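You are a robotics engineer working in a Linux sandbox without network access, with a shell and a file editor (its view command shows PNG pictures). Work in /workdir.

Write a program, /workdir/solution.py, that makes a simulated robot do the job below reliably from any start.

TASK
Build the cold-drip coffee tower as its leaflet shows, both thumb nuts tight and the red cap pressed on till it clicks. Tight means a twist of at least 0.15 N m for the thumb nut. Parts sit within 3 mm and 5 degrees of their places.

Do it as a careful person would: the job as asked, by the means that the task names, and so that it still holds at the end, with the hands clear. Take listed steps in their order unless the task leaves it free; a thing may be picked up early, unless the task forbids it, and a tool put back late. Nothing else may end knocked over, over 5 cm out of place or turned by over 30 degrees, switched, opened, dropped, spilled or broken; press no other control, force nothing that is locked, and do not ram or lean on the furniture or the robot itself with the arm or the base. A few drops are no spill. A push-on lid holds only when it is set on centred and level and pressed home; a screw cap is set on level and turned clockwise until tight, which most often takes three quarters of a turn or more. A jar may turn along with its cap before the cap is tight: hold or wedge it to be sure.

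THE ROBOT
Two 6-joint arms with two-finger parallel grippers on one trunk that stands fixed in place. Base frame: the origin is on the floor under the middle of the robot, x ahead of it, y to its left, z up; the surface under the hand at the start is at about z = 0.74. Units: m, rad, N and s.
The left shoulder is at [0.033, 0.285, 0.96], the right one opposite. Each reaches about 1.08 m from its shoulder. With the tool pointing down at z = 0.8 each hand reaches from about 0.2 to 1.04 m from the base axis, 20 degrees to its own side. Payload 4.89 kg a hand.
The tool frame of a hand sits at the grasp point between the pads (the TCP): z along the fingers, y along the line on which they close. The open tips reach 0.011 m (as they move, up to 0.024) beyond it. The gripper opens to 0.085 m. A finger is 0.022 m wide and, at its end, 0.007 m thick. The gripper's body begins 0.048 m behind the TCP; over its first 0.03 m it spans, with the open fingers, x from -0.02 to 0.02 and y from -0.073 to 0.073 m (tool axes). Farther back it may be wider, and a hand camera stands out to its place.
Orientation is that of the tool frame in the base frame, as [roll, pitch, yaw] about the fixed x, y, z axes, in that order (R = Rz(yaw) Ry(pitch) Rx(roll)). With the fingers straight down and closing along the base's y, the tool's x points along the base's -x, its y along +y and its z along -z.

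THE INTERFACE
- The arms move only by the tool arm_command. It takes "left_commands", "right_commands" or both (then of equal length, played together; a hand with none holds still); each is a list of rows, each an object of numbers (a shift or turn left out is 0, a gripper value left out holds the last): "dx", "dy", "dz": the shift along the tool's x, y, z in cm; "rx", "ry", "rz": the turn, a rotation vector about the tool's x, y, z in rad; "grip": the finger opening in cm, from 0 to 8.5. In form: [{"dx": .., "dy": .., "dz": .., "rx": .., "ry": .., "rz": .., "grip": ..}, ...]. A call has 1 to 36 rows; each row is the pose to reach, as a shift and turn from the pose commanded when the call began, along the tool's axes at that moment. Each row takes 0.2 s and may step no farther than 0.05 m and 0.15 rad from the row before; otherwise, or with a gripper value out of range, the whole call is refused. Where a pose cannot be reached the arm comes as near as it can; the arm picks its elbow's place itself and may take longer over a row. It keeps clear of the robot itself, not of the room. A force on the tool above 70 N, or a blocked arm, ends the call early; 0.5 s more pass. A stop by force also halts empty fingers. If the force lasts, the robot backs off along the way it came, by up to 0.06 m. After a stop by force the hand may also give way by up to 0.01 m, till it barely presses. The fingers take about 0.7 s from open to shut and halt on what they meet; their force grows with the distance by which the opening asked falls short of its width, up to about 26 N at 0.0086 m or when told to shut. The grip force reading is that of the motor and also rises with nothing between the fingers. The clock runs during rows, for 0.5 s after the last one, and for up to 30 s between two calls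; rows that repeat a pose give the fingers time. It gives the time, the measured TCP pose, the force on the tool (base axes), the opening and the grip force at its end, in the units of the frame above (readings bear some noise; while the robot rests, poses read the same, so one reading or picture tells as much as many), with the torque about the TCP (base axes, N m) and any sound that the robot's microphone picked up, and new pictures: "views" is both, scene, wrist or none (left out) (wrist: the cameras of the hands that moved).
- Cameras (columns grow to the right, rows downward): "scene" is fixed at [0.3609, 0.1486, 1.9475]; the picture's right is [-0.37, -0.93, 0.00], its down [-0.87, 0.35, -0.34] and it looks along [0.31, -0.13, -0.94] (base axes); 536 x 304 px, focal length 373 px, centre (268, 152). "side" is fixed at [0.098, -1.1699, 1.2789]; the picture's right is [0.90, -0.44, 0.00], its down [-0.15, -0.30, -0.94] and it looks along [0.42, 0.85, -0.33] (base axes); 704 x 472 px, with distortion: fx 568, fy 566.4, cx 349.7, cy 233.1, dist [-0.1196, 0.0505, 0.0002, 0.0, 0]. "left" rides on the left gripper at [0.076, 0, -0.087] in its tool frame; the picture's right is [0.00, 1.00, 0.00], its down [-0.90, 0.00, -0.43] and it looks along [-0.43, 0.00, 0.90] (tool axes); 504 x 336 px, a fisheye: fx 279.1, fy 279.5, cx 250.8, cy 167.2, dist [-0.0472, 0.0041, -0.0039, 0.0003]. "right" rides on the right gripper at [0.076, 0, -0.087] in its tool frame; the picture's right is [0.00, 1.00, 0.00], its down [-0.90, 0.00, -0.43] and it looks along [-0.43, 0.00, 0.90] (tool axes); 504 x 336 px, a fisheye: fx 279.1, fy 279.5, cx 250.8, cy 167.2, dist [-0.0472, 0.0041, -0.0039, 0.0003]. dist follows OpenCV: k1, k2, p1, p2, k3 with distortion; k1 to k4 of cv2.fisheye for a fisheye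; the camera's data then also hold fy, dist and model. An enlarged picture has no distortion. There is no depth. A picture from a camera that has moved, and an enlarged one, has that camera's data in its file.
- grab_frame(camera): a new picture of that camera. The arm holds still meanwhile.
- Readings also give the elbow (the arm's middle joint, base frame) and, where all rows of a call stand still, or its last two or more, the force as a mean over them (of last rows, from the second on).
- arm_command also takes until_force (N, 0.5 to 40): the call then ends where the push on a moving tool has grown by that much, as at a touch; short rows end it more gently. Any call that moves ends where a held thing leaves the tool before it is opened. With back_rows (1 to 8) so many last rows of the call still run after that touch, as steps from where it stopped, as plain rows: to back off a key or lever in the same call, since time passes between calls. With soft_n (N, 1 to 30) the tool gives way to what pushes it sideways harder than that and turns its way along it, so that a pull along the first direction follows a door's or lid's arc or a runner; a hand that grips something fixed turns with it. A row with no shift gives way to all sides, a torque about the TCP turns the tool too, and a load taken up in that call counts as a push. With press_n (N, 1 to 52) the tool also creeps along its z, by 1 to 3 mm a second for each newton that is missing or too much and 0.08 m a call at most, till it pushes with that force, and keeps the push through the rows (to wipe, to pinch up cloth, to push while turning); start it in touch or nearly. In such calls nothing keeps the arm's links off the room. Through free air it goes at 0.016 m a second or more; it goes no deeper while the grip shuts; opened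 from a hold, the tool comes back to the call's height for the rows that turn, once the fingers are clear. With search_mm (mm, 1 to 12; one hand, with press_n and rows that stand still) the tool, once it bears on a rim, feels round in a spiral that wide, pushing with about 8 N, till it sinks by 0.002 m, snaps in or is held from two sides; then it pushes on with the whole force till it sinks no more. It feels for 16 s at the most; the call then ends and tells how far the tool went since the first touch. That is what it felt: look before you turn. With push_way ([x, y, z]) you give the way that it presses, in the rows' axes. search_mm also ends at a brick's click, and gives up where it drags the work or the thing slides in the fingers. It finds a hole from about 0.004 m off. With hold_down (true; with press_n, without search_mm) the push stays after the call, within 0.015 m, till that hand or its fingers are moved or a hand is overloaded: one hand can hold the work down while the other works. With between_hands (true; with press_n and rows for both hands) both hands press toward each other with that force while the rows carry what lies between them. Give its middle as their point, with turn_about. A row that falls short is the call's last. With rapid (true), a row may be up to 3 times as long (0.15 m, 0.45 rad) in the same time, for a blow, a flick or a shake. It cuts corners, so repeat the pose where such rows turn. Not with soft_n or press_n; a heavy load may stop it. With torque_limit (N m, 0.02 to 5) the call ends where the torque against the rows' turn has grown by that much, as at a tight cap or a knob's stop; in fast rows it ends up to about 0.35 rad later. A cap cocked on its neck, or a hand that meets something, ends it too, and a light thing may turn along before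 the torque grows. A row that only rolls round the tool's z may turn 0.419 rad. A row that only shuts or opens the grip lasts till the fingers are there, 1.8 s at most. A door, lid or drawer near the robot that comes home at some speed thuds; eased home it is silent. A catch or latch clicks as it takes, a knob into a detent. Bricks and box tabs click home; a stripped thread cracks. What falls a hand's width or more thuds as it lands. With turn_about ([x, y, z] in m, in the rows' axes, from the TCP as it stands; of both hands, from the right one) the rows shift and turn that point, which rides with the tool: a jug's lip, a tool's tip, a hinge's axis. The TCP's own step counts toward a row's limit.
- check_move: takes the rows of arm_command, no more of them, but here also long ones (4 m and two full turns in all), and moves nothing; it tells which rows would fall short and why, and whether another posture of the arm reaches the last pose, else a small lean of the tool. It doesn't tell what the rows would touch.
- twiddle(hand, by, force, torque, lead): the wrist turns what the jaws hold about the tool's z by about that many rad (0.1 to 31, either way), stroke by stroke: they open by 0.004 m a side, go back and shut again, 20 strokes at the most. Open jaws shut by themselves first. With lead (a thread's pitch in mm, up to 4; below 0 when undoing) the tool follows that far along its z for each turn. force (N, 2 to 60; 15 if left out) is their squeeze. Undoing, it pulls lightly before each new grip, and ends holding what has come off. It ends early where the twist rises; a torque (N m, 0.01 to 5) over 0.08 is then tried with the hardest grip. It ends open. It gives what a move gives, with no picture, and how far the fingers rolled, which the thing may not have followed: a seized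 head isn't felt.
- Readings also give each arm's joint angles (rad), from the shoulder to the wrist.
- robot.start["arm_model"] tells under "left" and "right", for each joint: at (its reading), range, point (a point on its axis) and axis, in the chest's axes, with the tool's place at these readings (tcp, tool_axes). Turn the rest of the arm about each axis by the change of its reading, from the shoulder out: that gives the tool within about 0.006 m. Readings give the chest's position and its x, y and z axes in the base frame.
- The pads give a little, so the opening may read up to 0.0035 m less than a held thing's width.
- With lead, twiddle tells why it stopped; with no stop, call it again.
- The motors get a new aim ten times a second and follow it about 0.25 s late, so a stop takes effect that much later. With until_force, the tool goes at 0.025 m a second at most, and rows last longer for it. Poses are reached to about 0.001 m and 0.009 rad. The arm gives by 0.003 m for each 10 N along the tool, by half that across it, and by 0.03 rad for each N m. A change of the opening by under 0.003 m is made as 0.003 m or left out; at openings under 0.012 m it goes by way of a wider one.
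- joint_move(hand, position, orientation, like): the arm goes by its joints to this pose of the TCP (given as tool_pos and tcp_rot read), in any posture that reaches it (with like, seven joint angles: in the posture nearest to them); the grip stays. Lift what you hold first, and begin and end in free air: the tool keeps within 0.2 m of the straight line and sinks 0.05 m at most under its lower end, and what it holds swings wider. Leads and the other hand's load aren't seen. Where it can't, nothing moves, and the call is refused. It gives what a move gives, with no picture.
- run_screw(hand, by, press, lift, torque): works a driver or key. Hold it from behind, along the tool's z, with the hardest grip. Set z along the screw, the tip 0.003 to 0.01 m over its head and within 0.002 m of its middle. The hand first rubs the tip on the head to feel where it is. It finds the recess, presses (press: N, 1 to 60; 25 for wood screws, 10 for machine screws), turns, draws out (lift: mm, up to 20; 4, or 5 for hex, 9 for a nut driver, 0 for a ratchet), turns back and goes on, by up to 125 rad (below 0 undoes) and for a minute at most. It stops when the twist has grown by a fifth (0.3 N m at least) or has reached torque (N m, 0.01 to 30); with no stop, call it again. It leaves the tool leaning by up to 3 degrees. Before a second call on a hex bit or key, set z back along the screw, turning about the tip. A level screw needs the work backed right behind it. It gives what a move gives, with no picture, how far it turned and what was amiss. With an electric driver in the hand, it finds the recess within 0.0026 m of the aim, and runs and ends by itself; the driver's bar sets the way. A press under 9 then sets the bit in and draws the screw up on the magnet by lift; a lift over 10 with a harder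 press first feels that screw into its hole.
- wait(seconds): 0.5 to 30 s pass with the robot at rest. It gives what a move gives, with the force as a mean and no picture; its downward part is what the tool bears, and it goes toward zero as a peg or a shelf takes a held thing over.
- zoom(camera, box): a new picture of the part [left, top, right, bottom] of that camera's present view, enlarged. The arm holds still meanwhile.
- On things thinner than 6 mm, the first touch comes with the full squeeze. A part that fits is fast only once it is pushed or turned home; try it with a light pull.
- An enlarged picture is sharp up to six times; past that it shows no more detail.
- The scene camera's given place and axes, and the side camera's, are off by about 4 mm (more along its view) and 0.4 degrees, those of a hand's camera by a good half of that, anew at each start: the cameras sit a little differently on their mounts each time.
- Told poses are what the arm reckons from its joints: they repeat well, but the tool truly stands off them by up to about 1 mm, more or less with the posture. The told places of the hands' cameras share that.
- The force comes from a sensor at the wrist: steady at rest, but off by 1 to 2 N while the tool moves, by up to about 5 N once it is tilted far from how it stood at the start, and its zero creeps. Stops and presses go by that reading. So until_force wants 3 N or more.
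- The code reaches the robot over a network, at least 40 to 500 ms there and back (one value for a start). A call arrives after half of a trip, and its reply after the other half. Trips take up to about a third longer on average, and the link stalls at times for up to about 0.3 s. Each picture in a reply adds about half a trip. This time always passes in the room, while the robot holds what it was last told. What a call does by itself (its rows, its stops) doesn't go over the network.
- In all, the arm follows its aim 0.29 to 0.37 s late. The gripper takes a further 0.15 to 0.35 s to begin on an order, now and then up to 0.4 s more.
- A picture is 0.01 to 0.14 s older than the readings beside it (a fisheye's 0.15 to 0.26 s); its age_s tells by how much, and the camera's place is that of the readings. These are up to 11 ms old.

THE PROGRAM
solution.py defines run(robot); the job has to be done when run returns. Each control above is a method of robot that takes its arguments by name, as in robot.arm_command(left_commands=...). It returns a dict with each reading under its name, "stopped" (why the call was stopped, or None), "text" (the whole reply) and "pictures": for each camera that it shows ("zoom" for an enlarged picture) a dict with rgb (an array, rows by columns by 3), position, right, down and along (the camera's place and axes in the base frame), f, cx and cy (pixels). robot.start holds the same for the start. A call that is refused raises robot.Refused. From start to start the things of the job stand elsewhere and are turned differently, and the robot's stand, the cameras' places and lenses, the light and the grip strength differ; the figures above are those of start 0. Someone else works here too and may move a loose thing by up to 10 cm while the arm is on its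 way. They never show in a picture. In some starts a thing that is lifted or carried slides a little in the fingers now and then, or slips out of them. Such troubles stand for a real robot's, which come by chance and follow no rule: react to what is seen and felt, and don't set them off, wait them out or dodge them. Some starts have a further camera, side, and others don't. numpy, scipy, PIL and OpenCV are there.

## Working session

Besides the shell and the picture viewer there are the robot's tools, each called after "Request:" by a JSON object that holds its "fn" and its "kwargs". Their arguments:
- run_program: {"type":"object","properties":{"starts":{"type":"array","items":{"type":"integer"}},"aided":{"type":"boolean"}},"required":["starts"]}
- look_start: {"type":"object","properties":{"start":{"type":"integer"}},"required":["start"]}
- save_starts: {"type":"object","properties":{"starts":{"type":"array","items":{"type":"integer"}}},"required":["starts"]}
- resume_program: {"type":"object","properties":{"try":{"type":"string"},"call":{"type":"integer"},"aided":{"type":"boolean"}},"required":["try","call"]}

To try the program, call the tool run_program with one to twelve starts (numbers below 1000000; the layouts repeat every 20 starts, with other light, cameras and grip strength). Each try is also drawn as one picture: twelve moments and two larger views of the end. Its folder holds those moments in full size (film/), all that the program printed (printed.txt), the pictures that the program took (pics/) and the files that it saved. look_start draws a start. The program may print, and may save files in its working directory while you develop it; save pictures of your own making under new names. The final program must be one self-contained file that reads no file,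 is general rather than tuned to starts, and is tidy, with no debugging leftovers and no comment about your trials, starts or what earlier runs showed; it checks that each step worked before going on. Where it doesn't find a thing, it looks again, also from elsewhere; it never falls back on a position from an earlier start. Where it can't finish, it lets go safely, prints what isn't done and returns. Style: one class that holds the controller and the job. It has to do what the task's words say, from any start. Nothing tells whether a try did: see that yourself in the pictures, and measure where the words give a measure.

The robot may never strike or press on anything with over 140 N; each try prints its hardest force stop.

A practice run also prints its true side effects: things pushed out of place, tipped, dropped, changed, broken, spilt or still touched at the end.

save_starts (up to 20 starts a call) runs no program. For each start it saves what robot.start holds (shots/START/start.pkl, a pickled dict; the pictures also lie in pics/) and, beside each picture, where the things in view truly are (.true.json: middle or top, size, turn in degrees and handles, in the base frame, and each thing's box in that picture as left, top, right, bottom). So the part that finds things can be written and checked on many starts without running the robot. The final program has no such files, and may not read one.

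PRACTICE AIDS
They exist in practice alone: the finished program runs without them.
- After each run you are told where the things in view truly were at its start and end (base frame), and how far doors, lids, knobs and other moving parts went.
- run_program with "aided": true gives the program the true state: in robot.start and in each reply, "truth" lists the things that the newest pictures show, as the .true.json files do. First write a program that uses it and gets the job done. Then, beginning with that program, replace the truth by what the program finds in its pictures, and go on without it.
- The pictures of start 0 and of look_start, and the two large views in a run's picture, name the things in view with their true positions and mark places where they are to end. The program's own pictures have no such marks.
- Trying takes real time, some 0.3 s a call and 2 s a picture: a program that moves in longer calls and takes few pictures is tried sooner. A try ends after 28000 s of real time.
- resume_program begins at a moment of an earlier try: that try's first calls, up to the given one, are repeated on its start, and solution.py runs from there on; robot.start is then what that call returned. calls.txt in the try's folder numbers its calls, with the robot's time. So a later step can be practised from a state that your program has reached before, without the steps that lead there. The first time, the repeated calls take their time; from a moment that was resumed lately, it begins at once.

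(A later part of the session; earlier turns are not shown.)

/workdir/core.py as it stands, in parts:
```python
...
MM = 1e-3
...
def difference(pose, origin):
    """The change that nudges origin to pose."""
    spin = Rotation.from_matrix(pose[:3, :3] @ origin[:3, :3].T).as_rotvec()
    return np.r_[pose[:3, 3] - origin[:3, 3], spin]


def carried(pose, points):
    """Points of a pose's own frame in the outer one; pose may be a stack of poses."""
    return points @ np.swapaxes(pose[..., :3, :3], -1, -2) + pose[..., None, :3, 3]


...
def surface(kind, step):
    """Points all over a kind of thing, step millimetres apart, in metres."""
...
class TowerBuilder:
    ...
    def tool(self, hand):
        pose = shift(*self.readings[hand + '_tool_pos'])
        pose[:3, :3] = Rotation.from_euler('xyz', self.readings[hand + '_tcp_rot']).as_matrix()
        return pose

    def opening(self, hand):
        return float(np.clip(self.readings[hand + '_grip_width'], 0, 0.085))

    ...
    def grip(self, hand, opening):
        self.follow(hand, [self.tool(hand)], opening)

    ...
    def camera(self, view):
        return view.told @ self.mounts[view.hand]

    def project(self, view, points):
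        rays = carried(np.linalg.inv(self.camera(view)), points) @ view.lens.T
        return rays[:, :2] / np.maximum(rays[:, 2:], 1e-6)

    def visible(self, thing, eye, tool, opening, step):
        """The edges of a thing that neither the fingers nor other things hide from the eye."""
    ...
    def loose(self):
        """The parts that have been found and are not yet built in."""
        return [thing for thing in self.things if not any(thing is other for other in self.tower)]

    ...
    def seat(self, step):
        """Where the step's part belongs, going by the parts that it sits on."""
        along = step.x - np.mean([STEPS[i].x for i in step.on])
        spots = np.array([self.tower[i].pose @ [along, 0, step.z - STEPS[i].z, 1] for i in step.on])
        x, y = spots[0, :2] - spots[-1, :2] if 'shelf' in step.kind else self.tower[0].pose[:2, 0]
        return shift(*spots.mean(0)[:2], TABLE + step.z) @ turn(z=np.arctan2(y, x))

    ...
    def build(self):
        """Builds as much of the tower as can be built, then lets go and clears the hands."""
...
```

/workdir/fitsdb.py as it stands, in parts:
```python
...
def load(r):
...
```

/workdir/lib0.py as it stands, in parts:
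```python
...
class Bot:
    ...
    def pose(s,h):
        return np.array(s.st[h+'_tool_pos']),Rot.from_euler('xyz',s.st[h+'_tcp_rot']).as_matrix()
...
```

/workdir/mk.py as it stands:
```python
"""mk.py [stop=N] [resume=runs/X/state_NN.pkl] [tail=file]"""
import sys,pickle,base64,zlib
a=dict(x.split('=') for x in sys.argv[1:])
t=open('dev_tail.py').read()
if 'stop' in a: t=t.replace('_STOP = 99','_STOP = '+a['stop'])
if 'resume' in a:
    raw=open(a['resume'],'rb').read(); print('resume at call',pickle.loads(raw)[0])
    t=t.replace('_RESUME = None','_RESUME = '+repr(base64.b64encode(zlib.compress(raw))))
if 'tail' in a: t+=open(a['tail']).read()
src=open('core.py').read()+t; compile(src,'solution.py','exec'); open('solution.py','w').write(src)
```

```bash
cd /workdir && sed -n 860,1294p core.py
```

```text
                         for tilt in tilts(kind) for level in (0.003, 0.018)]
                part = max(filter(None, found), key=lambda thing: thing.score, default=None)
                self.things += [part] * bool(part and part.score > (0.1 if wide else 0.2))
            if step.kind not in self.missing():
                return

    def move_tower(self, board, pose):
        """Takes it that a board of the tower, and all else that is built, has slid to this pose."""
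        change = nudged(board.pose, difference(pose, board.pose) * [1, 1, 0, 0, 0, 1]) @ np.linalg.inv(board.pose)
        for thing in self.tower:
            thing.pose = change @ thing.pose

    def follow_tower(self, hand):
        """Measures where the tower stands by its topmost board; tells whether that was seen."""
        board = [thing for thing in self.tower if SHAPES[thing.kind][0].stretch][-1]
        before = board.pose
        shown = self.fit(board, [self.look(hand, board)], 0.007, (0.001, 0.003)) > 0.5
        after, board.pose = board.pose, before
        if shown:
            self.move_tower(board, after)
        return shown

    def find_tower(self, hand):
        """Finds the tower anew by its base."""
        base, views = self.tower[0], self.survey(hand)
        before, found = base.pose, []
        for pose in self.base_guesses(views):
            self.move_tower(base, pose if pose[:3, 0] @ before[:3, 0] > 0 else pose @ turn(z=np.pi))
            start = base.pose
            found.append((self.fit(base, self.showing(views, base), 0.007, (0.001, 0.003)), base.pose))
            base.pose = start
        quality, pose = max(found, key=lambda entry: entry[0])
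        self.move_tower(base, pose if quality > 0.5 else before)

    # ---- Planning ----

    def seat(self, step):
        """Where the step's part belongs, going by the parts that it sits on."""
        along = step.x - np.mean([STEPS[i].x for i in step.on])
        spots = np.array([self.tower[i].pose @ [along, 0, step.z - STEPS[i].z, 1] for i in step.on])
        x, y = spots[0, :2] - spots[-1, :2] if 'shelf' in step.kind else self.tower[0].pose[:2, 0]
        return shift(*spots.mean(0)[:2], TABLE + step.z) @ turn(z=np.arctan2(y, x))

    def maps(self, part):
        """What a hand that goes for this part should keep above, and how much each matters."""
        heights = self.obstacles(part)
        return [(20, widened(heights, 1)), (3, widened(self.heights(self.trays), 1)), (4, widened(heights, 2)),
                (1.5, widened(heights, 4)), (0.5, widened(heights, 7))]

    def awkwardness(self, hand, poses, opening, maps, lift):
        """What speaks against each tool pose: things in the way, reach up to lift above it, lean, roll."""
        lean, raised = np.arccos(np.clip(-poses[:, 2, 2], -1, 1)), shift(z=lift) @ poses
        arm = arm_state(hand, raised)
        cost = 0.15 * abs(arm.roll) + 30 * np.maximum(0.04 - arm.spare, 0) + 8 * np.maximum(lean - 0.8, 0)
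        able = (lean < 1.02) & reachable(hand, poses) & reachable(hand, raised, 0.004)
        points = carried(poses[able], hand_points(round(opening, 3)))
        cells = cells_of(points)
        for weight, heights in maps:
            cost[able] += weight * np.clip((heights[cells] - points[..., 2]).max(-1) / 0.003, 0, 1)
        cost[able] += 20 * (wrist_room(maps[-1][1], hand, poses[able]) < 0)
        return cost + 100 * ~able

    def placing(self, step, held, opening, maps):
        """The cost of seating a part that is held by this tool pose, and the best turn of the seat."""
        seat = self.seat(step)
        entry = maps[0][1][cells_of(carried(seat, surface(step.kind, 5)))].max() - seat[2, 3]
        poses = seat @ spins(step.kind) @ held
        cost = self.awkwardness(step.hand, poses, opening, maps, entry + 0.02)
        ahead = shift(z=entry + 0.03) @ poses @ shift(x=-0.07)
        cost += 2 * ~reachable(step.hand, ahead) * ('shelf' not in step.kind)
        return cost.min(), spins(step.kind)[cost.argmin()]

    def stands(self, step, maps):
        """Poses on the bare table between the trays, and how ill each suits the next grip on the part."""
        left, right = (tray.pose[:2, 3] for tray in self.trays)
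        spots = [shift(x + (left[0] + right[0]) / 2, y) for x in np.linspace(-0.11, 0.15, 8)
                 for y in np.linspace(right[1] + 0.18, left[1] - 0.18, 7)]
        turns = np.array([turn(z=heading) for heading in np.linspace(0, 2 * np.pi, 16, endpoint=False)])
        grip, poses, costs = grips(step.kind)[0], [], []
        for rank, tilt in enumerate(tilts(step.kind)):
            resting = (np.array(spots)[:, None] @ turns @ rests(step.kind, tilt, TABLE)[0]).reshape(-1, 4, 4)
            middle = surface(step.kind, 5).mean(0)
            hands = resting @ (hand_pose(middle, 0, tilt - 0.8) @ shift(z=-0.035) if tilt else grip.pose)
            cost = self.awkwardness(step.hand, hands, grip.opening, maps, 0.1).reshape(len(spots), -1)
            cost = (cost if tilt else cost.min(1, keepdims=True) + 0 * cost).ravel() + 7 * rank
            cost += 100 * (headroom(widened(maps[-1][1], 7), resting, surface(step.kind, 8)) < -0.002)
            best = np.argsort(cost, kind='stable')[:192]
            poses.append(resting[best])
            costs.append(cost[best])
        return Record(poses=np.vstack(poses), costs=np.hstack(costs))

    def standing(self, hand, held, opening, stands, maps):
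        """The cost of putting down a part that is held by this tool pose, and the best stand for it."""
        cost = stands.costs + self.awkwardness(hand, stands.poses @ held, opening, maps, 0.1)
        return cost.min(), stands.poses[cost.argmin()]

    def best_grip(self, hands, part, choices, maps, afterwards):
        """The grip that costs least, counting what afterwards asks for getting rid of the part."""
        best, poses = Record(total=np.inf), part.pose @ spins(part.kind)
        lift = max(TABLE + 0.13 - carried(part.pose, surface(part.kind, 5))[:, 2].min(), 0.03)
        for grip, hand in product(sorted(choices, key=lambda grip: grip.cost), hands):
            if grip.cost < best.total - 0.3:
                cost = grip.cost + self.awkwardness(hand, poses @ grip.pose, grip.opening, maps, lift)
                total = cost.min() + (afterwards(hand, grip) if cost.min() < min(best.total, 100) else 100)
                if total < best.total:
                    best = Record(total=total, hand=hand, part=part, pose=poses[cost.argmin()], grip=grip)
        return best

    def plan(self, step, part):
        """How to take the part: straight to its seat, or else to a better place on the table."""
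        maps = self.maps(part)
        plan = self.best_grip([step.hand], part, grips(part.kind), maps,
                              lambda hand, grip: self.placing(step, grip.pose, grip.width + 0.005, maps)[0])
        plan.direct = True
        if plan.total > 15:
            stands = self.stands(step, maps)
            detour = self.best_grip(SIDES, part, grips(part.kind) + side_grips(part.kind), maps,
                                    lambda hand, grip: self.standing(hand, grip.pose, grip.opening, stands, maps)[0])
            detour.direct, detour.total = False, detour.total + 12
            plan = min(plan, detour, key=lambda option: option.total)
        return plan

    def outlook(self, hand, goal, things):
        """The tool pose near goal from which the camera sees most of the things past the load."""
        heights = widened(self.obstacles(), 7) + 0.02
        points, best, most = self.bulk(hand, self.opening(hand)), goal, 0
        for ahead in (0, 0.04, 0.07, 0.095):
            for aside in (0, 0.06, -0.06):
                for above in (0.0, 0.04):
                    pose = goal @ shift(-ahead, aside)
                    pose[2, 3] = goal[2, 3]
                    pose = shift(z=above - min(headroom(heights, pose, points), 0)) @ pose
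                    self.load.part.pose = pose @ self.load.offset
                    shown = [fisheye(pose, self.visible(thing, (pose @ CAMERA)[:3, 3], pose, self.opening(hand), 3)[0])
                             for thing in things]
                    count = min((abs(pixels - [252, 168]) < [240, 158]).all(1).sum() for pixels in shown)
                    score = count * (1 - 2 * np.hypot(ahead - 0.075, aside) - 2 * above) * reachable(hand, pose)
                    if score > most:
                        best, most = pose, score
        self.load.part.pose = self.tool(hand) @ self.load.offset
        return best

    # ---- Handling ----

    def look_again(self, hand, part, views):
        """Looks at a loose part once more and refines its pose."""
        before = part.pose
        views.append(self.look(hand, part))
        if not self.confirm(part, views[-1:], 0.007, (0.002, 0.03), [shift(z=z) @ before for z in (-0.0025, 0.0025)]):
            self.mistakes.append(part)
            self.forget(part)
            raise RuntimeError('it is not where it was seen')
        if np.linalg.norm(part.pose[:2, 3] - before[:2, 3]) > 0.003:
            del views[:-1]
        self.confirm(part, views, 0.002, (0.002, 0.05))

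    def reach_for(self, hand, part, grip):
        """Brings the open fingers down beside the part, watching it on the way."""
        views, points = [], hand_points(round(grip.opening, 3))
        self.travel(hand, part.pose @ grip.pose, grip.opening)
        depth = -headroom(widened(self.heights([part]), 6), part.pose @ grip.pose, points)
        for above in (depth + 0.012, 0):
            self.look_again(hand, part, views)
            goal = shift(z=above) @ part.pose @ grip.pose
            over = shift(z=self.tool(hand)[2, 3] - goal[2, 3]) @ goal
            self.move(hand, over)
            if over[2, 3] > goal[2, 3] and self.feel(hand, goal) and self.tool(hand)[2, 3] > goal[2, 3] + 0.003:
                points = carried(self.tool(hand), points)
                self.bumps = np.vstack([self.bumps, points[points[:, 2] < points[:, 2].min() + 0.006] + [0, 0, 0.002]])
                raise RuntimeError('something is in the way of the fingers')
        self.look_again(hand, part, views)

    def pick(self, plan):
        """Takes the part in the hand."""
        hand, part, grip = plan.hand, plan.part, plan.grip
        part.pose = plan.pose
        self.make_way(hand)
        self.reach_for(hand, part, grip)
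        self.grip(hand, grip.width - 0.004 if part.kind == 'collar' else 0)
        if abs(self.opening(hand) - grip.width + 0.001) > 0.004:
            self.grip(hand, grip.opening)
            self.forget(part)
            raise RuntimeError('the fingers did not close on it')
        offset = np.linalg.inv(self.tool(hand)) @ part.pose
        self.load = Record(hand=hand, part=part, width=grip.width, offset=offset, skew=np.eye(4))
        self.inspect()
        if part.kind == 'collar':
            # The soft collar looks displaced when it is squeezed; only later changes count.
            centred = shift(y=-offset[1, 3]) @ offset
            self.load.skew, self.load.offset = np.linalg.inv(self.load.offset) @ centred, centred

    def inspect(self):
        """Measures how the part sits in the hand, where it may have slid; tells whether it was seen."""
        load, tool = self.load, self.tool(self.load.hand)
        view, held = self.look(load.hand, load.part), load.offset @ np.linalg.inv(load.skew)
        pads = shift(z=fingertip(load.width) - 0.012)

        def slid(drops, swings):
            return [shift(z=-drop) @ tool @ pads @ turn(y=swing) @ np.linalg.inv(pads) @ held
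                    for drop, swing in product(drops, swings)]

        near = slid((0, 0.003, 0.006, 0.01, -0.003), [0]) + slid([0], (0.08, -0.08))
        quality = self.best_fit(load.part, [view], 0.005, (0.002, 0.04), near)
        if quality < 0.75:
            far = slid((0, 0.005, 0.01, 0.016), (0, 0.1, -0.1, 0.2, -0.2, 0.35, -0.35))
            quality = self.best_fit(load.part, [view], 0.005, (0.002, 0.04), [load.part.pose, *far])
        if quality > 0.45:
            load.offset = np.linalg.inv(tool) @ load.part.pose @ load.skew
        load.part.pose = tool @ load.offset
        return quality > 0.45

    def release(self, gap=0.005):
        load, self.load = self.load, None
        self.grip(load.hand, min(load.width + gap, 0.085))

    def put_down(self, step):
        """Sets the part that a hand holds on the table, as nearly upright as can be."""
        load, maps = self.load, self.maps(self.load.part)
        held = np.linalg.inv(load.offset)
        stand = self.standing(load.hand, held, load.width + 0.014, self.stands(step, maps), maps)[1]
        self.travel(load.hand, stand @ held)
        self.inspect()
        goal = stand @ np.linalg.inv(load.offset)
        for above in (0.03, 0.02):
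            self.move(load.hand, shift(z=above) @ goal)
        self.feel(load.hand, shift(z=-0.02) @ goal, 0.0025)
        self.release(0.016)
        self.rise(load.hand, 0.03)

    def sight(self, step, spin):
        """Measures what the part is to sit on, looking past the part in the hand."""
        hand, members = step.hand, [self.tower[i] for i in step.on]
        for again in (False, True):
            if again:
                self.find_tower(hand)
            self.travel(hand, self.outlook(hand, self.seat(step) @ spin @ np.linalg.inv(self.load.offset), members))
            self.follow_tower(hand)
            if all(self.confirm(member, [self.look(hand, member)], 0.004, (0.001, 0.005)) for member in members):
                return
        raise RuntimeError('its seat is not to be seen')

    def place(self, step):
        """Lowers the part that the hand holds into its seat, till it is felt to rest there."""
        hand, part = step.hand, self.load.part
        spin = self.placing(step, np.linalg.inv(self.load.offset), self.load.width + 0.005, self.maps(part))[1]
        lead_in = {'nut': 0.0065, 'cap': 0.011}.get(step.kind, 0)

        def goal(above):
            return shift(z=above) @ self.seat(step) @ spin @ np.linalg.inv(self.load.offset)

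        def is_home():
            return -0.004 < part.pose[2, 3] - self.seat(step)[2, 3] < lead_in + 0.003

        for attempt in range(3):
            self.sight(step, spin)
            entry = -headroom(self.obstacles(), self.seat(step), surface(part.kind, 4))
            self.travel(hand, goal(entry + 0.02))
            if not self.inspect():
                raise RuntimeError('it has shifted in the fingers')
            for above in (0.008, 0.004):
                self.move(hand, goal(entry + above))
            touched = self.feel(hand, goal(-0.008), 0.0025)
            if touched and attempt and not is_home():
                down = [float(value) for value in -self.tool(hand)[2, :3]]
                self.follow(hand, [self.tool(hand)] * 3, press_n=8, search_mm=4, push_way=down)
                self.feel(hand, shift(z=goal(-0.008)[2, 3] - self.tool(hand)[2, 3]) @ self.tool(hand), 0.0025)
            if touched and is_home():
                return
        raise RuntimeError('it does not go into its seat')

    def is_seated(self, step, part):
        """Looks whether the part has stayed in its seat; forgets its place if it is not seen."""
        seat, before = self.seat(step), part.pose
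        starts = [shift(z=z) @ before for z in (seat[2, 3] - before[2, 3], 0.003)]
        for height in (0.03, 0.04):
            self.rise(step.hand, height)
            if self.confirm(part, [self.look(step.hand, part)], 0.004, (0.002, 0.04), starts):
                return np.linalg.norm(part.pose[:3, 3] - seat[:3, 3]) < 0.003 and part.pose[2, 2] > np.cos(0.07)
            starts = [rocked(part.kind, before, *tip) for tip in product((-0.25, 0, 0.25), repeat=2)]
        self.forget(part)
        return False

    def tighten(self, step):
        """Screws down the nut that the hand holds on its stud."""
        hand, seat, self.load = step.hand, self.seat(step), None
        over = (self.tool(hand) @ shift(z=fingertip(0.025)))[:2, 3]
        centred = hand_pose([*over, seat[2, 3] + 0.007 + fingertip(0.025)], 0)
        centred = centred @ turn(z=-arm_state(hand, centred).roll)

        def twiddle(by):
            stopped = self.call('twiddle', hand=hand, by=by, lead=1.25, torque=0.25)['stopped']
            self.move(hand, centred, 0.038)
            return 'torque' in str(stopped) or 'too hard' in str(stopped)

        if not any(twiddle(14.0) for _ in range(2)):
            # The thread's drag twists the post in its socket and the nut would clamp it so.
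            # Drawing the shelf round the same way meanwhile lets both spring back square.
            aside = shift(*seat[:3, 1] * -np.sign(step.x) * 0.0055) @ centred
            for _ in range(4):
                self.move(hand, centred @ turn(z=-2.6))
                self.grip(hand, 0)
                self.move(hand, aside @ turn(z=-2.6))
                stopped = self.follow(hand, [aside @ turn(z=roll) for roll in np.arange(-2.5, 2.6, 0.1)],
                                      torque_limit=0.2)
                self.move(hand, shift(*centred[:3, 3] - aside[:3, 3]) @ self.tool(hand))
                self.grip(hand, 0.038)
                if stopped:
                    break
            self.move(hand, centred)
            if not any(twiddle(6.0) for _ in range(4)):
                raise RuntimeError('the nut does not get tight')

    def press_cap(self, step):
        """Starts the cap that the hand holds on the stem, then presses on its top till it clicks."""
        hand, seat, self.sounds = step.hand, self.seat(step), []
        self.feel(hand, shift(z=-0.012) @ self.tool(hand), 0.002, 12)
        self.release(0.012)
        top = hand_pose(seat[:3, 3] + [0, 0, 0.0172 + fingertip(0)], 0)
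        top[:3, :3] = self.tool(hand)[:3, :3]
        self.move(hand, shift(z=0.016) @ top)
        self.grip(hand, 0)
        self.feel(hand, shift(z=-0.006) @ top, 0.002)
        for force in (20, 35, 50):
            if not any('snap' in sound or 'click' in sound for sound in self.sounds):
                self.follow(hand, [self.tool(hand)] * 10, press_n=force)
        self.rise(hand, 0.02)
        self.grip(hand, 0.04)

    def base_shift(self):
        """The least shift of the base that brings the tower's top within reach of both hands."""
        base = self.tower[0]
        crowded = widened(self.obstacles(base), 6) > TABLE
        nearest = min(tray.pose[0, 3] for tray in self.trays) - 0.095
        tops = [('right', 0.074, 0.32), ('right', -0.074, 0.32), ('right', 0, 0.41), ('left', 0, 0.42)]
        foot = carried(base.pose, surface('base', 8))
        blocked = crowded[cells_of(foot)].sum()

        def suits(way):
            spots = [(hand, (shift(*way) @ base.pose @ [x, 0, z, 1])[:3]) for hand, x, z in tops]
            return (all(reachable(hand, hand_pose(spot, 0)) for hand, spot in spots)
                    and base.pose[0, 3] + way[0] > min(nearest, base.pose[0, 3] - MM)
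                    and all(crowded[cells_of(foot + way * t)].sum() <= blocked for t in (0.5, 1)))

        ways = np.array([(-x, y, 0) for x in range(22) for y in range(-14, 15)]) / 100
        return next(filter(suits, sorted(ways, key=np.linalg.norm)), ways[14])

    def fetch_base(self):
        """Draws the base nearer by its ring if it stands too far away."""
        base = self.tower[0]
        for _ in range(4):
            way = self.base_shift()
            if not way.any():
                return
            hand = 'left' if base.pose[1, 3] > 0 else 'right'
            ring = hand_pose([0, 0, TABLE + 0.022 + fingertip(0.082)], -SIDES[hand] * 0.5)
            self.make_way(hand)
            self.travel(hand, shift(*base.pose[:2, 3]) @ ring, 0.082)
            if self.follow_tower(hand):
                self.move(hand, shift(*base.pose[:2, 3], 0.03) @ ring)
                self.feel(hand, shift(z=-0.036) @ self.tool(hand), 0.0025)
                if self.tool(hand)[2, 3] < ring[2, 3] + 0.0025:
                    self.rise(hand, 0.003)
                    self.grip(hand, 0)
                    start = self.tool(hand)
                    self.feel(hand, shift(*way * (1 + 0.006 / np.linalg.norm(way))) @ start, force=25)
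                    base.pose = shift(*self.tool(hand)[:2, 3] - start[:2, 3]) @ base.pose
                    self.grip(hand, 0.085)
                self.rise(hand, 0.12)
            if not self.follow_tower(hand):
                self.find_tower(hand)

    # ---- The job ----

    def fetch(self, step):
        """Takes a part for this step in its hand, setting it upright or nearer first if need be."""
        if self.load:
            self.put_down(step)
        for _ in range(4):
            if step.kind in self.missing():
                self.search(step)
            plans = [self.plan(step, part) for part in self.loose() if part.kind == step.kind]
            if not plans:
                raise RuntimeError('it is not to be found')
            plan = min(plans, key=lambda plan: plan.total)
            if plan.total > 100:
                self.forget(plan.part)
                raise RuntimeError('it is out of reach')
            self.pick(plan)
            if plan.direct:
                return plan.part
            self.put_down(step)
        raise RuntimeError('it does not stay upright')

    def mount(self, step):
        """Does one step of the leaflet."""
        if step.kind == 'base':
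            return self.take_stock()
        if step.kind == 'carafe':
            self.fetch_base()
        part = self.fetch(step)
        self.place(step)
        if step.kind == 'nut':
            self.tighten(step)
        elif step.kind == 'cap':
            self.press_cap(step)
        else:
            self.release()
        if not self.is_seated(step, part):
            raise RuntimeError('it has not stayed in its seat')
        self.tower.append(part)

    def tries(self, name, count, action, *arguments):
        """Repeats an action till it goes through, count times at most; tells whether it did."""
        for _ in range(count):
            try:
                action(*arguments)
                return True
            except (RuntimeError, self.robot.Refused) as trouble:
                print(f'{name}: {trouble}')
        return False

    def build(self):
        """Builds as much of the tower as can be built, then lets go and clears the hands."""
        for step in STEPS[len(self.tower):]:
            self.mistakes, self.bumps = [], self.bumps[:0]
            if not self.tries(step.kind, 8, self.mount, step):
                print('Not done:', ', '.join(step.kind for step in STEPS[len(self.tower):]))
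                self.tries('letting go', 3, lambda: self.load and self.put_down(step))
                break
        for hand in SIDES:
            self.tries('clearing the hands', 2, self.park, hand)


def run(robot):
    TowerBuilder(robot).build()
```

```bash
cd /workdir && cat > dev_tail.py <<'EOF'


# ---------------- development hooks ----------------
import time as _time, pickle as _pickle, base64 as _b64, zlib as _zlib, traceback as _tb
np.set_printoptions(precision=1, suppress=True, linewidth=220)
_RESUME = None
_STOP = 99
_KEYS = ('mounts', 'tints', 'things', 'tower', 'load', 'trays', 'bumps', 'mistakes')
_NAMES = {'drip tower base': 'base', 'small carafe': 'carafe', 'drip collar': 'collar', 'amber grounds glass': 'amber glass', 'stone filter': 'filter', 'drip spreader': 'spreader', 'blue water glass': 'blue glass', 'drip valve': 'valve', 'tank lid': 'lid', 'thumb nut': 'nut'}
def _d(a, b):
    d = difference(a, b); return '[%.1f %.1f %.1f|%.1f %.1f %.1f]' % (*(d[:3] * 1e3), *np.degrees(d[3:]))
def _p(a): return '(%.1f %.1f %.1f t%.1f)' % (*(a[:3, 3] * 1e3), np.degrees(np.arccos(np.clip(a[2, 2], -1, 1))))
class _Stop(BaseException): pass
class Dev(TowerBuilder):
    n = 0; depth = 0; quiet = 0; nov = 0; truth = {}; events = []; attempt = 0
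    def log(self, *a):
        print('%4d %5.0f ' % (self.n, self.readings.get('time', 0)) + ' ' * self.depth + ' '.join(str(x) for x in a), file=self.f, flush=True)
    def save(self, name):
        _pickle.dump((self.n, {k: getattr(self, k) for k in _KEYS}), open('state_%s.pkl' % name, 'wb'))
    def call(self, control, **k):
        self.n += 1
        try: r = super().call(control, **k); err = None
        except RuntimeError as e: r = self.readings; err = e
        except self.robot.Refused as e: self.log('REFUSED', control, e); raise
        if r.get('truth'): self.truth = r['truth']
        hand = k.get('hand') or ('left' if 'left_commands' in k else 'right')
        if control not in ('zoom', 'grab_frame'):
            t = r['text']; snd = [l for l in t.split('\n') if l.lower().startswith(('sound', 'heard', 'microphone'))]
            if r['stopped'] or control != 'arm_command' or len(k) > 1 or snd:
                self.log('CALL', control, {a: b for a, b in k.items() if 'commands' not in a}, 'stopped=', str(r['stopped']).replace('the force on the tool changed by as much as was asked', 'TOUCH').split(';')[0], _p(self.tool(hand)), 'F', np.array(r[hand + '_wrist_force']), 'T', r[hand + '_torque'], 'w %.1f' % (self.opening(hand) * 1e3), snd or '')
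            if control != 'arm_command' or 'search_mm' in k or 'press_n' in k: self.log('TEXT', ' / '.join(l for l in t.split('\n') if not l.startswith(('left_', 'right_', 'chest', 'time'))))
        if err: raise err
        return r
    def view(self, hand, picture):
        v = super().view(hand, picture); v.rgb = picture['rgb']; v.n = self.n; return v
    def best_fit(self, thing, views, reach, spread, starts):
        self.quiet += 1; q = super().best_fit(thing, views, reach, spread, starts); self.quiet -= 1
        return self.report(thing, views, q, starts[0])
    def fit(self, thing, views, reach, spread):
        before = thing.pose
        return self.report(thing, views, super().fit(thing, views, reach, spread), before)
    def report(self, thing, views, q, before):
        if not self.quiet:
            tr = ''
            c = carried(thing.pose, np.array([[0, 0, surface(thing.kind, 5)[:, 2].max() / 2]]))[0]
            ds = [c - t['centre'] for t in self.truth if _NAMES.get(t['name'], t['name']) == thing.kind and 'centre' in t]
            if ds: tr = 'err %s' % (min(ds, key=np.linalg.norm) * 1e3)
            self.log('fit', thing.kind, [v.n for v in views], 'q%.2f' % q, _d(thing.pose, before), _p(thing.pose), tr)
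            if len(views) == 1:
                v = views[0]; im = np.ascontiguousarray(v.rgb).copy(); eye = self.camera(v)[:3, 3]
                P, _ = self.visible(thing, eye, v.tool, v.opening, max(.8, 9 * np.linalg.norm(thing.pose[:3, 3] - eye) / v.lens[0, 0] / MM))
                if len(P):
                    for u in np.clip(self.project(v, P), -50, 2000): cv2.circle(im, tuple(int(x) for x in u * 16), 12, (0, 255, 0), -1, cv2.LINE_AA, 4)
                cv2.imwrite('ov_%04d_%s.jpg' % (v.n, thing.kind.replace(' ', '')), im[..., ::-1], [cv2.IMWRITE_JPEG_QUALITY, 85])
                self.fits.append(dict(n=v.n, kind=thing.kind, pose=thing.pose, before=before, q=q, hand=v.hand, told=v.told, tool=v.tool, opening=v.opening, mount=self.mounts[v.hand], held=bool(self.load and self.load.part is thing), placed=any(thing is t for t in self.tower), truth=[t for t in self.truth if _NAMES.get(t['name'], t['name']) == thing.kind], lens=v.lens, others=[(t.kind, t.pose) for t in self.things if t is not thing]))
        return q
    def mount(self, step):
        i = len(self.tower)
        self.attempt = self.attempt + 1 if getattr(self, 'last', None) == i else 0; self.last = i
        self.save('%02d' % i + ('_%d' % self.attempt if self.attempt else ''))
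        if i >= _STOP: raise _Stop
        self.log('=== STEP', i, step.kind, self.attempt)
        try: return super().mount(step)
        except (RuntimeError, self.robot.Refused) as e:
            self.log('TROUBLE', e, [f.name for f in _tb.extract_tb(e.__traceback__) if f.name not in ('f', 'mount', 'call')]); raise
def _wrap(name, quiet=False, show=None):
    inner = getattr(Dev, name, None)
    if inner is None: return
    def f(self, *a, **k):
        self.depth += 1; self.quiet += quiet; t0 = _time.process_time()
        try: r = inner(self, *a, **k)
        finally: self.depth -= 1; self.quiet -= quiet
        s = show(self, r, *a) if show else r
        t0 = _time.process_time() - t0
        if s is not None: self.log(name, '->', s, 'cpu %.0f' % t0 if t0 > 3 else '')
        if r is False or r is np.False_: self.events.append('%s@%d/%d' % (name, len(self.tower), self.n))
        return r
    setattr(Dev, name, f)
_wrap('find', True, lambda s, r, c, k, t, l: (k, round(t, 2), round(l, 3), r and ('%.2f' % r.score, _p(r.pose))))
_wrap('find_trays', True, lambda s, r, c: [_p(t.pose) for t in s.trays])
_wrap('solve_mount', True, lambda s, r, h, v, b: (h, round(r * 1e3, 2), _d(s.mounts[h], np.eye(4)), _p(b.pose)))
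_wrap('plan', False, lambda s, r, st, p: 'total %.1f' % r.total + (' %s direct %s cost %.1f grip %s open %.0f heading %.0f' % (r.hand, r.direct, r.grip.cost, _p(r.grip.pose), r.grip.opening * 1e3, np.degrees(np.arctan2(r.pose[1, 0], r.pose[0, 0]))) if r.total < np.inf else ''))
_wrap('base_shift', False, lambda s, r: r * 1e3)
_wrap('outlook', False, lambda s, r, h, g, t: _d(r, g))
_wrap('travel', False, lambda s, r, h, g, *a: _d(s.tool(h), g) if np.hypot(*difference(s.tool(h), g)[:2]) > .004 else None)
_wrap('grip', False, lambda s, r, h, o: '%.1f asked %.1f force %s' % (s.opening(h) * 1e3, o * 1e3, s.readings[h + '_grasp_force']))
_wrap('inspect', False, lambda s, r: (r, s.load and _p(s.load.offset), s.load and np.degrees(s.load.offset[:2, 2])))
_wrap('place', False, lambda s, r, st: s.load and _d(s.load.part.pose, s.seat(st)))
_wrap('standing', False, lambda s, r, *a: None)
_wrap('put_down', False, lambda s, r, st: [(t.kind, _p(t.pose)) for t in s.loose() if t.kind == st.kind])
_wrap('search', False, lambda s, r, st: [(t.kind, _p(t.pose)) for t in s.loose() if t.kind == st.kind])
_wrap('is_seated', False, lambda s, r, st, p: (r, _d(p.pose, s.seat(st))))
for _n in ('pick', 'follow_tower', 'calibrate', 'take_stock', 'tighten', 'press_cap', 'fetch_base', 'find_tower'): _wrap(_n)
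def run(robot):
    t0 = _time.time(); b = Dev(robot); b.f = open('log.txt', 'w'); b.fits = []; b.events = []
    if _RESUME:
        b.n, state = _pickle.loads(_zlib.decompress(_b64.b64decode(_RESUME))); b.__dict__.update(state)
    try: b.build()
    except _Stop: pass
    except Exception: print(_tb.format_exc()[-600:]); b.log(_tb.format_exc())
    _pickle.dump(b.fits, open('fits.pkl', 'wb')); b.save('end')
    print('steps', len(b.tower), 'real', round(_time.time() - t0), ' '.join(b.events))
EOF
python mk.py stop=2 && ls runs | tail -3 && du -sh runs && df -h /workdir | tail -1 && grep -h "heard" runs/01*/log.txt | head -3
```

```text
017_start10
018_start10
019_start10
1.2G	runs
/dev/vda        252G  2.7G   79G   4% /
 132   208   CALL arm_command {} stopped= stopped in row 4 (right hand): the held thing left the tool; the commanded pose is now the measured one (776.7 -191.9 975.2 t0.6) F [ 0.9 -0.4 -0.4] T [0.07, 0.11, 0.0] w 0.0 ['heard: thud']
 188   311  CALL arm_command {} stopped= None (650.4 144.9 1080.0 t0.6) F [ 0.3 -0.3 -0.7] T [0.07, 0.04, -0.01] w 60.8 ['heard: thud']
 205   338  CALL arm_command {} stopped= None (692.6 141.9 1175.0 t0.4) F [ 0.8 -0.3 -0.1] T [0.06, 0.1, 0.0] w 17.6 ['heard: thud']
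```

Request:
{"fn": "run_program", "kwargs": {"starts": [25,23,26,29], "aided": true}}

```text
start 25: the program ran to its end; ended at 169 s after 84 calls; force stops 0; side effects: none; picture: runs/020_start25/film.png
truly, at the start (base frame, m): drip tower base middle [0.815, 0.19, 0.763], turned -55.0 degrees; small carafe middle [0.872, 0.545, 0.784], turned -88.0 degrees; drip collar middle [0.66, 0.397, 0.753], turned -88.0 degrees; lower post middle [0.89, -0.08, 0.815], turned -90.0 degrees; upper post middle [0.89, -0.2, 0.805], turned -90.0 degrees; lower post middle [0.89, -0.14, 0.815], turned -90.0 degrees; upper post middle [0.89, -0.26, 0.805], turned -90.0 degrees; dark shelf middle [0.827, -0.201, 0.758], turned -84.0 degrees; pale shelf middle [0.718, -0.165, 0.758], turned -90.0 degrees; amber grounds glass middle [0.843, 0.621, 0.784], turned -97.0 degrees; stone filter middle [0.751, 0.551, 0.773], turned 28.0 degrees; drip spreader middle [0.672, 0.54, 0.754], turned -88.0 degrees; blue water glass middle [0.757, 0.411, 0.795], turned -86.0 degrees; drip valve middle [0.826, 0.377, 0.809], turned -88.0 degrees; tank lid middle [0.684, 0.468, 0.753], turned -88.0 degrees; thumb nut middle [0.648, -0.085, 0.752], turned -90.0 degrees
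truly, at the end (base frame, m): drip tower base middle [0.815, 0.19, 0.763], turned -55.0 degrees; small carafe middle [0.814, 0.19, 0.802], turned -83.0 degrees; drip collar middle [0.66, 0.397, 0.753], turned -88.0 degrees; lower post middle [0.89, -0.08, 0.815], turned -90.0 degrees; upper post middle [0.89, -0.2, 0.805], turned -90.0 degrees; lower post middle [0.89, -0.14, 0.815], turned -90.0 degrees; upper post middle [0.89, -0.26, 0.805], turned -90.0 degrees; dark shelf middle [0.827, -0.201, 0.758], turned -84.0 degrees; pale shelf middle [0.718, -0.165, 0.758], turned -90.0 degrees; amber grounds glass middle [0.843, 0.621, 0.784], turned -97.0 degrees; stone filter middle [0.751, 0.551, 0.773], turned 28.0 degrees; drip spreader middle [0.672, 0.54, 0.754], turned -88.0 degrees; blue water glass middle [0.757, 0.411, 0.795], turned -86.0 degrees; drip valve middle [0.826, 0.377, 0.809], turned -88.0 degrees; tank lid middle [0.684, 0.468, 0.753], turned -88.0 degrees; thumb nut middle [0.648, -0.085, 0.752], turned -90.0 degrees
steps 2 real 184

start 23: the program ran to its end; ended at 174 s after 93 calls; force stops 0; side effects: none; picture: runs/020_start23/film.png
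truly, at the start (base frame, m): drip tower base middle [0.779, 0.003, 0.763], turned -85.0 degrees; small carafe middle [0.892, 0.391, 0.784], turned -96.0 degrees; drip collar middle [0.697, 0.26, 0.753], turned -90.0 degrees; lower post middle [0.89, -0.23, 0.815], turned -90.0 degrees; upper post middle [0.89, -0.35, 0.805], turned -90.0 degrees; lower post middle [0.89, -0.29, 0.815], turned -90.0 degrees; upper post middle [0.89, -0.41, 0.805], turned -90.0 degrees; dark shelf middle [0.81, -0.315, 0.758], turned -90.0 degrees; pale shelf middle [0.718, -0.315, 0.758], turned -90.0 degrees; amber grounds glass middle [0.94, 0.272, 0.788], turned -73.0 degrees; stone filter middle [0.797, 0.435, 0.773], turned -47.0 degrees; drip spreader middle [0.713, 0.402, 0.754], turned -90.0 degrees; blue water glass middle [0.817, 0.311, 0.795], turned -90.0 degrees; drip valve middle [0.862, 0.234, 0.809], turned -90.0 degrees; tank lid middle [0.722, 0.33, 0.753], turned -90.0 degrees; thumb nut middle [0.634, -0.23, 0.752], turned 28.0 degrees
truly, at the end (base frame, m): drip tower base middle [0.725, -0.002, 0.763], turned -85.0 degrees; small carafe middle [0.725, -0.002, 0.802], turned -121.0 degrees; drip collar middle [0.697, 0.26, 0.753], turned -90.0 degrees; lower post middle [0.89, -0.23, 0.815], turned -90.0 degrees; upper post middle [0.89, -0.35, 0.805], turned -90.0 degrees; lower post middle [0.89, -0.29, 0.815], turned -90.0 degrees; upper post middle [0.89, -0.41, 0.805], turned -90.0 degrees; dark shelf middle [0.81, -0.315, 0.758], turned -90.0 degrees; pale shelf middle [0.718, -0.315, 0.758], turned -90.0 degrees; amber grounds glass middle [0.94, 0.272, 0.788], turned -73.0 degrees; stone filter middle [0.797, 0.435, 0.773], turned -47.0 degrees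; drip spreader middle [0.713, 0.402, 0.754], turned -90.0 degrees; blue water glass middle [0.817, 0.311, 0.795], turned -90.0 degrees; drip valve middle [0.862, 0.234, 0.809], turned -90.0 degrees; tank lid middle [0.722, 0.33, 0.753], turned -90.0 degrees; thumb nut middle [0.634, -0.23, 0.752], turned 28.0 degrees
steps 2 real 196

start 26: the program ran to its end; ended at 160 s after 94 calls; force stops 0; side effects: none; picture: runs/020_start26/film.png
truly, at the start (base frame, m): drip tower base middle [0.737, 0.075, 0.763], turned -87.0 degrees; small carafe middle [0.816, 0.492, 0.784], turned 15.0 degrees; drip collar middle [0.605, 0.321, 0.753], turned -86.0 degrees; lower post middle [0.84, -0.18, 0.815], turned -90.0 degrees; upper post middle [0.84, -0.3, 0.805], turned -90.0 degrees; lower post middle [0.84, -0.24, 0.815], turned -90.0 degrees; upper post middle [0.84, -0.36, 0.805], turned -90.0 degrees; dark shelf middle [0.621, -0.231, 0.759], turned 176.0 degrees; pale shelf middle [0.876, -0.423, 0.753], turned 2.0 degrees; amber grounds glass middle [0.82, 0.376, 0.788], turned -86.0 degrees; stone filter middle [0.737, 0.457, 0.773], turned -101.0 degrees; drip spreader middle [0.599, 0.491, 0.754], turned -63.0 degrees; blue water glass middle [0.721, 0.381, 0.795], turned -86.0 degrees; drip valve middle [0.772, 0.308, 0.809], turned -86.0 degrees; tank lid middle [0.625, 0.393, 0.753], turned -86.0 degrees; thumb nut middle [0.574, -0.153, 0.752], turned -125.0 degrees
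truly, at the end (base frame, m): drip tower base middle [0.706, 0.034, 0.763], turned -85.0 degrees; small carafe middle [0.705, 0.034, 0.802], turned -25.0 degrees; drip collar middle [0.605, 0.321, 0.753], turned -86.0 degrees; lower post middle [0.84, -0.18, 0.815], turned -90.0 degrees; upper post middle [0.84, -0.3, 0.805], turned -90.0 degrees; lower post middle [0.84, -0.24, 0.815], turned -90.0 degrees; upper post middle [0.84, -0.36, 0.805], turned -90.0 degrees; dark shelf middle [0.621, -0.231, 0.759], turned 176.0 degrees; pale shelf middle [0.876, -0.423, 0.753], turned 2.0 degrees; amber grounds glass middle [0.82, 0.376, 0.788], turned -86.0 degrees; stone filter middle [0.737, 0.457, 0.773], turned -101.0 degrees; drip spreader middle [0.599, 0.491, 0.754], turned -63.0 degrees; blue water glass middle [0.721, 0.381, 0.795], turned -86.0 degrees; drip valve middle [0.772, 0.308, 0.809], turned -86.0 degrees; tank lid middle [0.625, 0.393, 0.753], turned -86.0 degrees; thumb nut middle [0.574, -0.153, 0.752], turned -125.0 degrees
steps 2 real 188

start 29: the program ran to its end; ended at 216 s after 121 calls; force stops 0; side effects: none; picture: runs/020_start29/film.png
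truly, at the start (base frame, m): drip tower base middle [0.705, 0.148, 0.763], turned -75.0 degrees; small carafe middle [0.8, 0.537, 0.784], turned -91.0 degrees; drip collar middle [0.61, 0.395, 0.753], turned -90.0 degrees; lower post middle [0.84, -0.08, 0.815], turned -90.0 degrees; upper post middle [0.84, -0.2, 0.805], turned -90.0 degrees; lower post middle [0.84, -0.14, 0.815], turned -90.0 degrees; upper post middle [0.84, -0.26, 0.805], turned -90.0 degrees; dark shelf middle [0.758, -0.208, 0.759], turned -91.0 degrees; pale shelf middle [0.668, -0.201, 0.758], turned -93.0 degrees; amber grounds glass middle [0.828, 0.435, 0.788], turned -90.0 degrees; stone filter middle [0.725, 0.537, 0.773], turned -90.0 degrees; drip spreader middle [0.61, 0.561, 0.754], turned 28.0 degrees; blue water glass middle [0.73, 0.447, 0.795], turned -90.0 degrees; drip valve middle [0.775, 0.37, 0.809], turned -90.0 degrees; tank lid middle [0.635, 0.465, 0.753], turned -90.0 degrees; thumb nut middle [0.578, -0.074, 0.752], turned -41.0 degrees
truly, at the end (base frame, m): drip tower base middle [0.654, 0.096, 0.763], turned -78.0 degrees; small carafe middle [0.653, 0.096, 0.802], turned -123.0 degrees; drip collar middle [0.61, 0.395, 0.753], turned -90.0 degrees; lower post middle [0.84, -0.08, 0.815], turned -90.0 degrees; upper post middle [0.84, -0.2, 0.805], turned -90.0 degrees; lower post middle [0.84, -0.14, 0.815], turned -90.0 degrees; upper post middle [0.84, -0.26, 0.805], turned -90.0 degrees; dark shelf middle [0.758, -0.208, 0.759], turned -91.0 degrees; pale shelf middle [0.668, -0.201, 0.758], turned -93.0 degrees; amber grounds glass middle [0.828, 0.435, 0.788], turned -90.0 degrees; stone filter middle [0.725, 0.537, 0.773], turned -90.0 degrees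; drip spreader middle [0.61, 0.561, 0.754], turned 28.0 degrees; blue water glass middle [0.73, 0.447, 0.795], turned -90.0 degrees; drip valve middle [0.775, 0.37, 0.809], turned -90.0 degrees; tank lid middle [0.635, 0.465, 0.753], turned -90.0 degrees; thumb nut middle [0.578, -0.074, 0.752], turned -41.0 degrees
carafe: it slipped out of the fingers
steps 2 real 256
```

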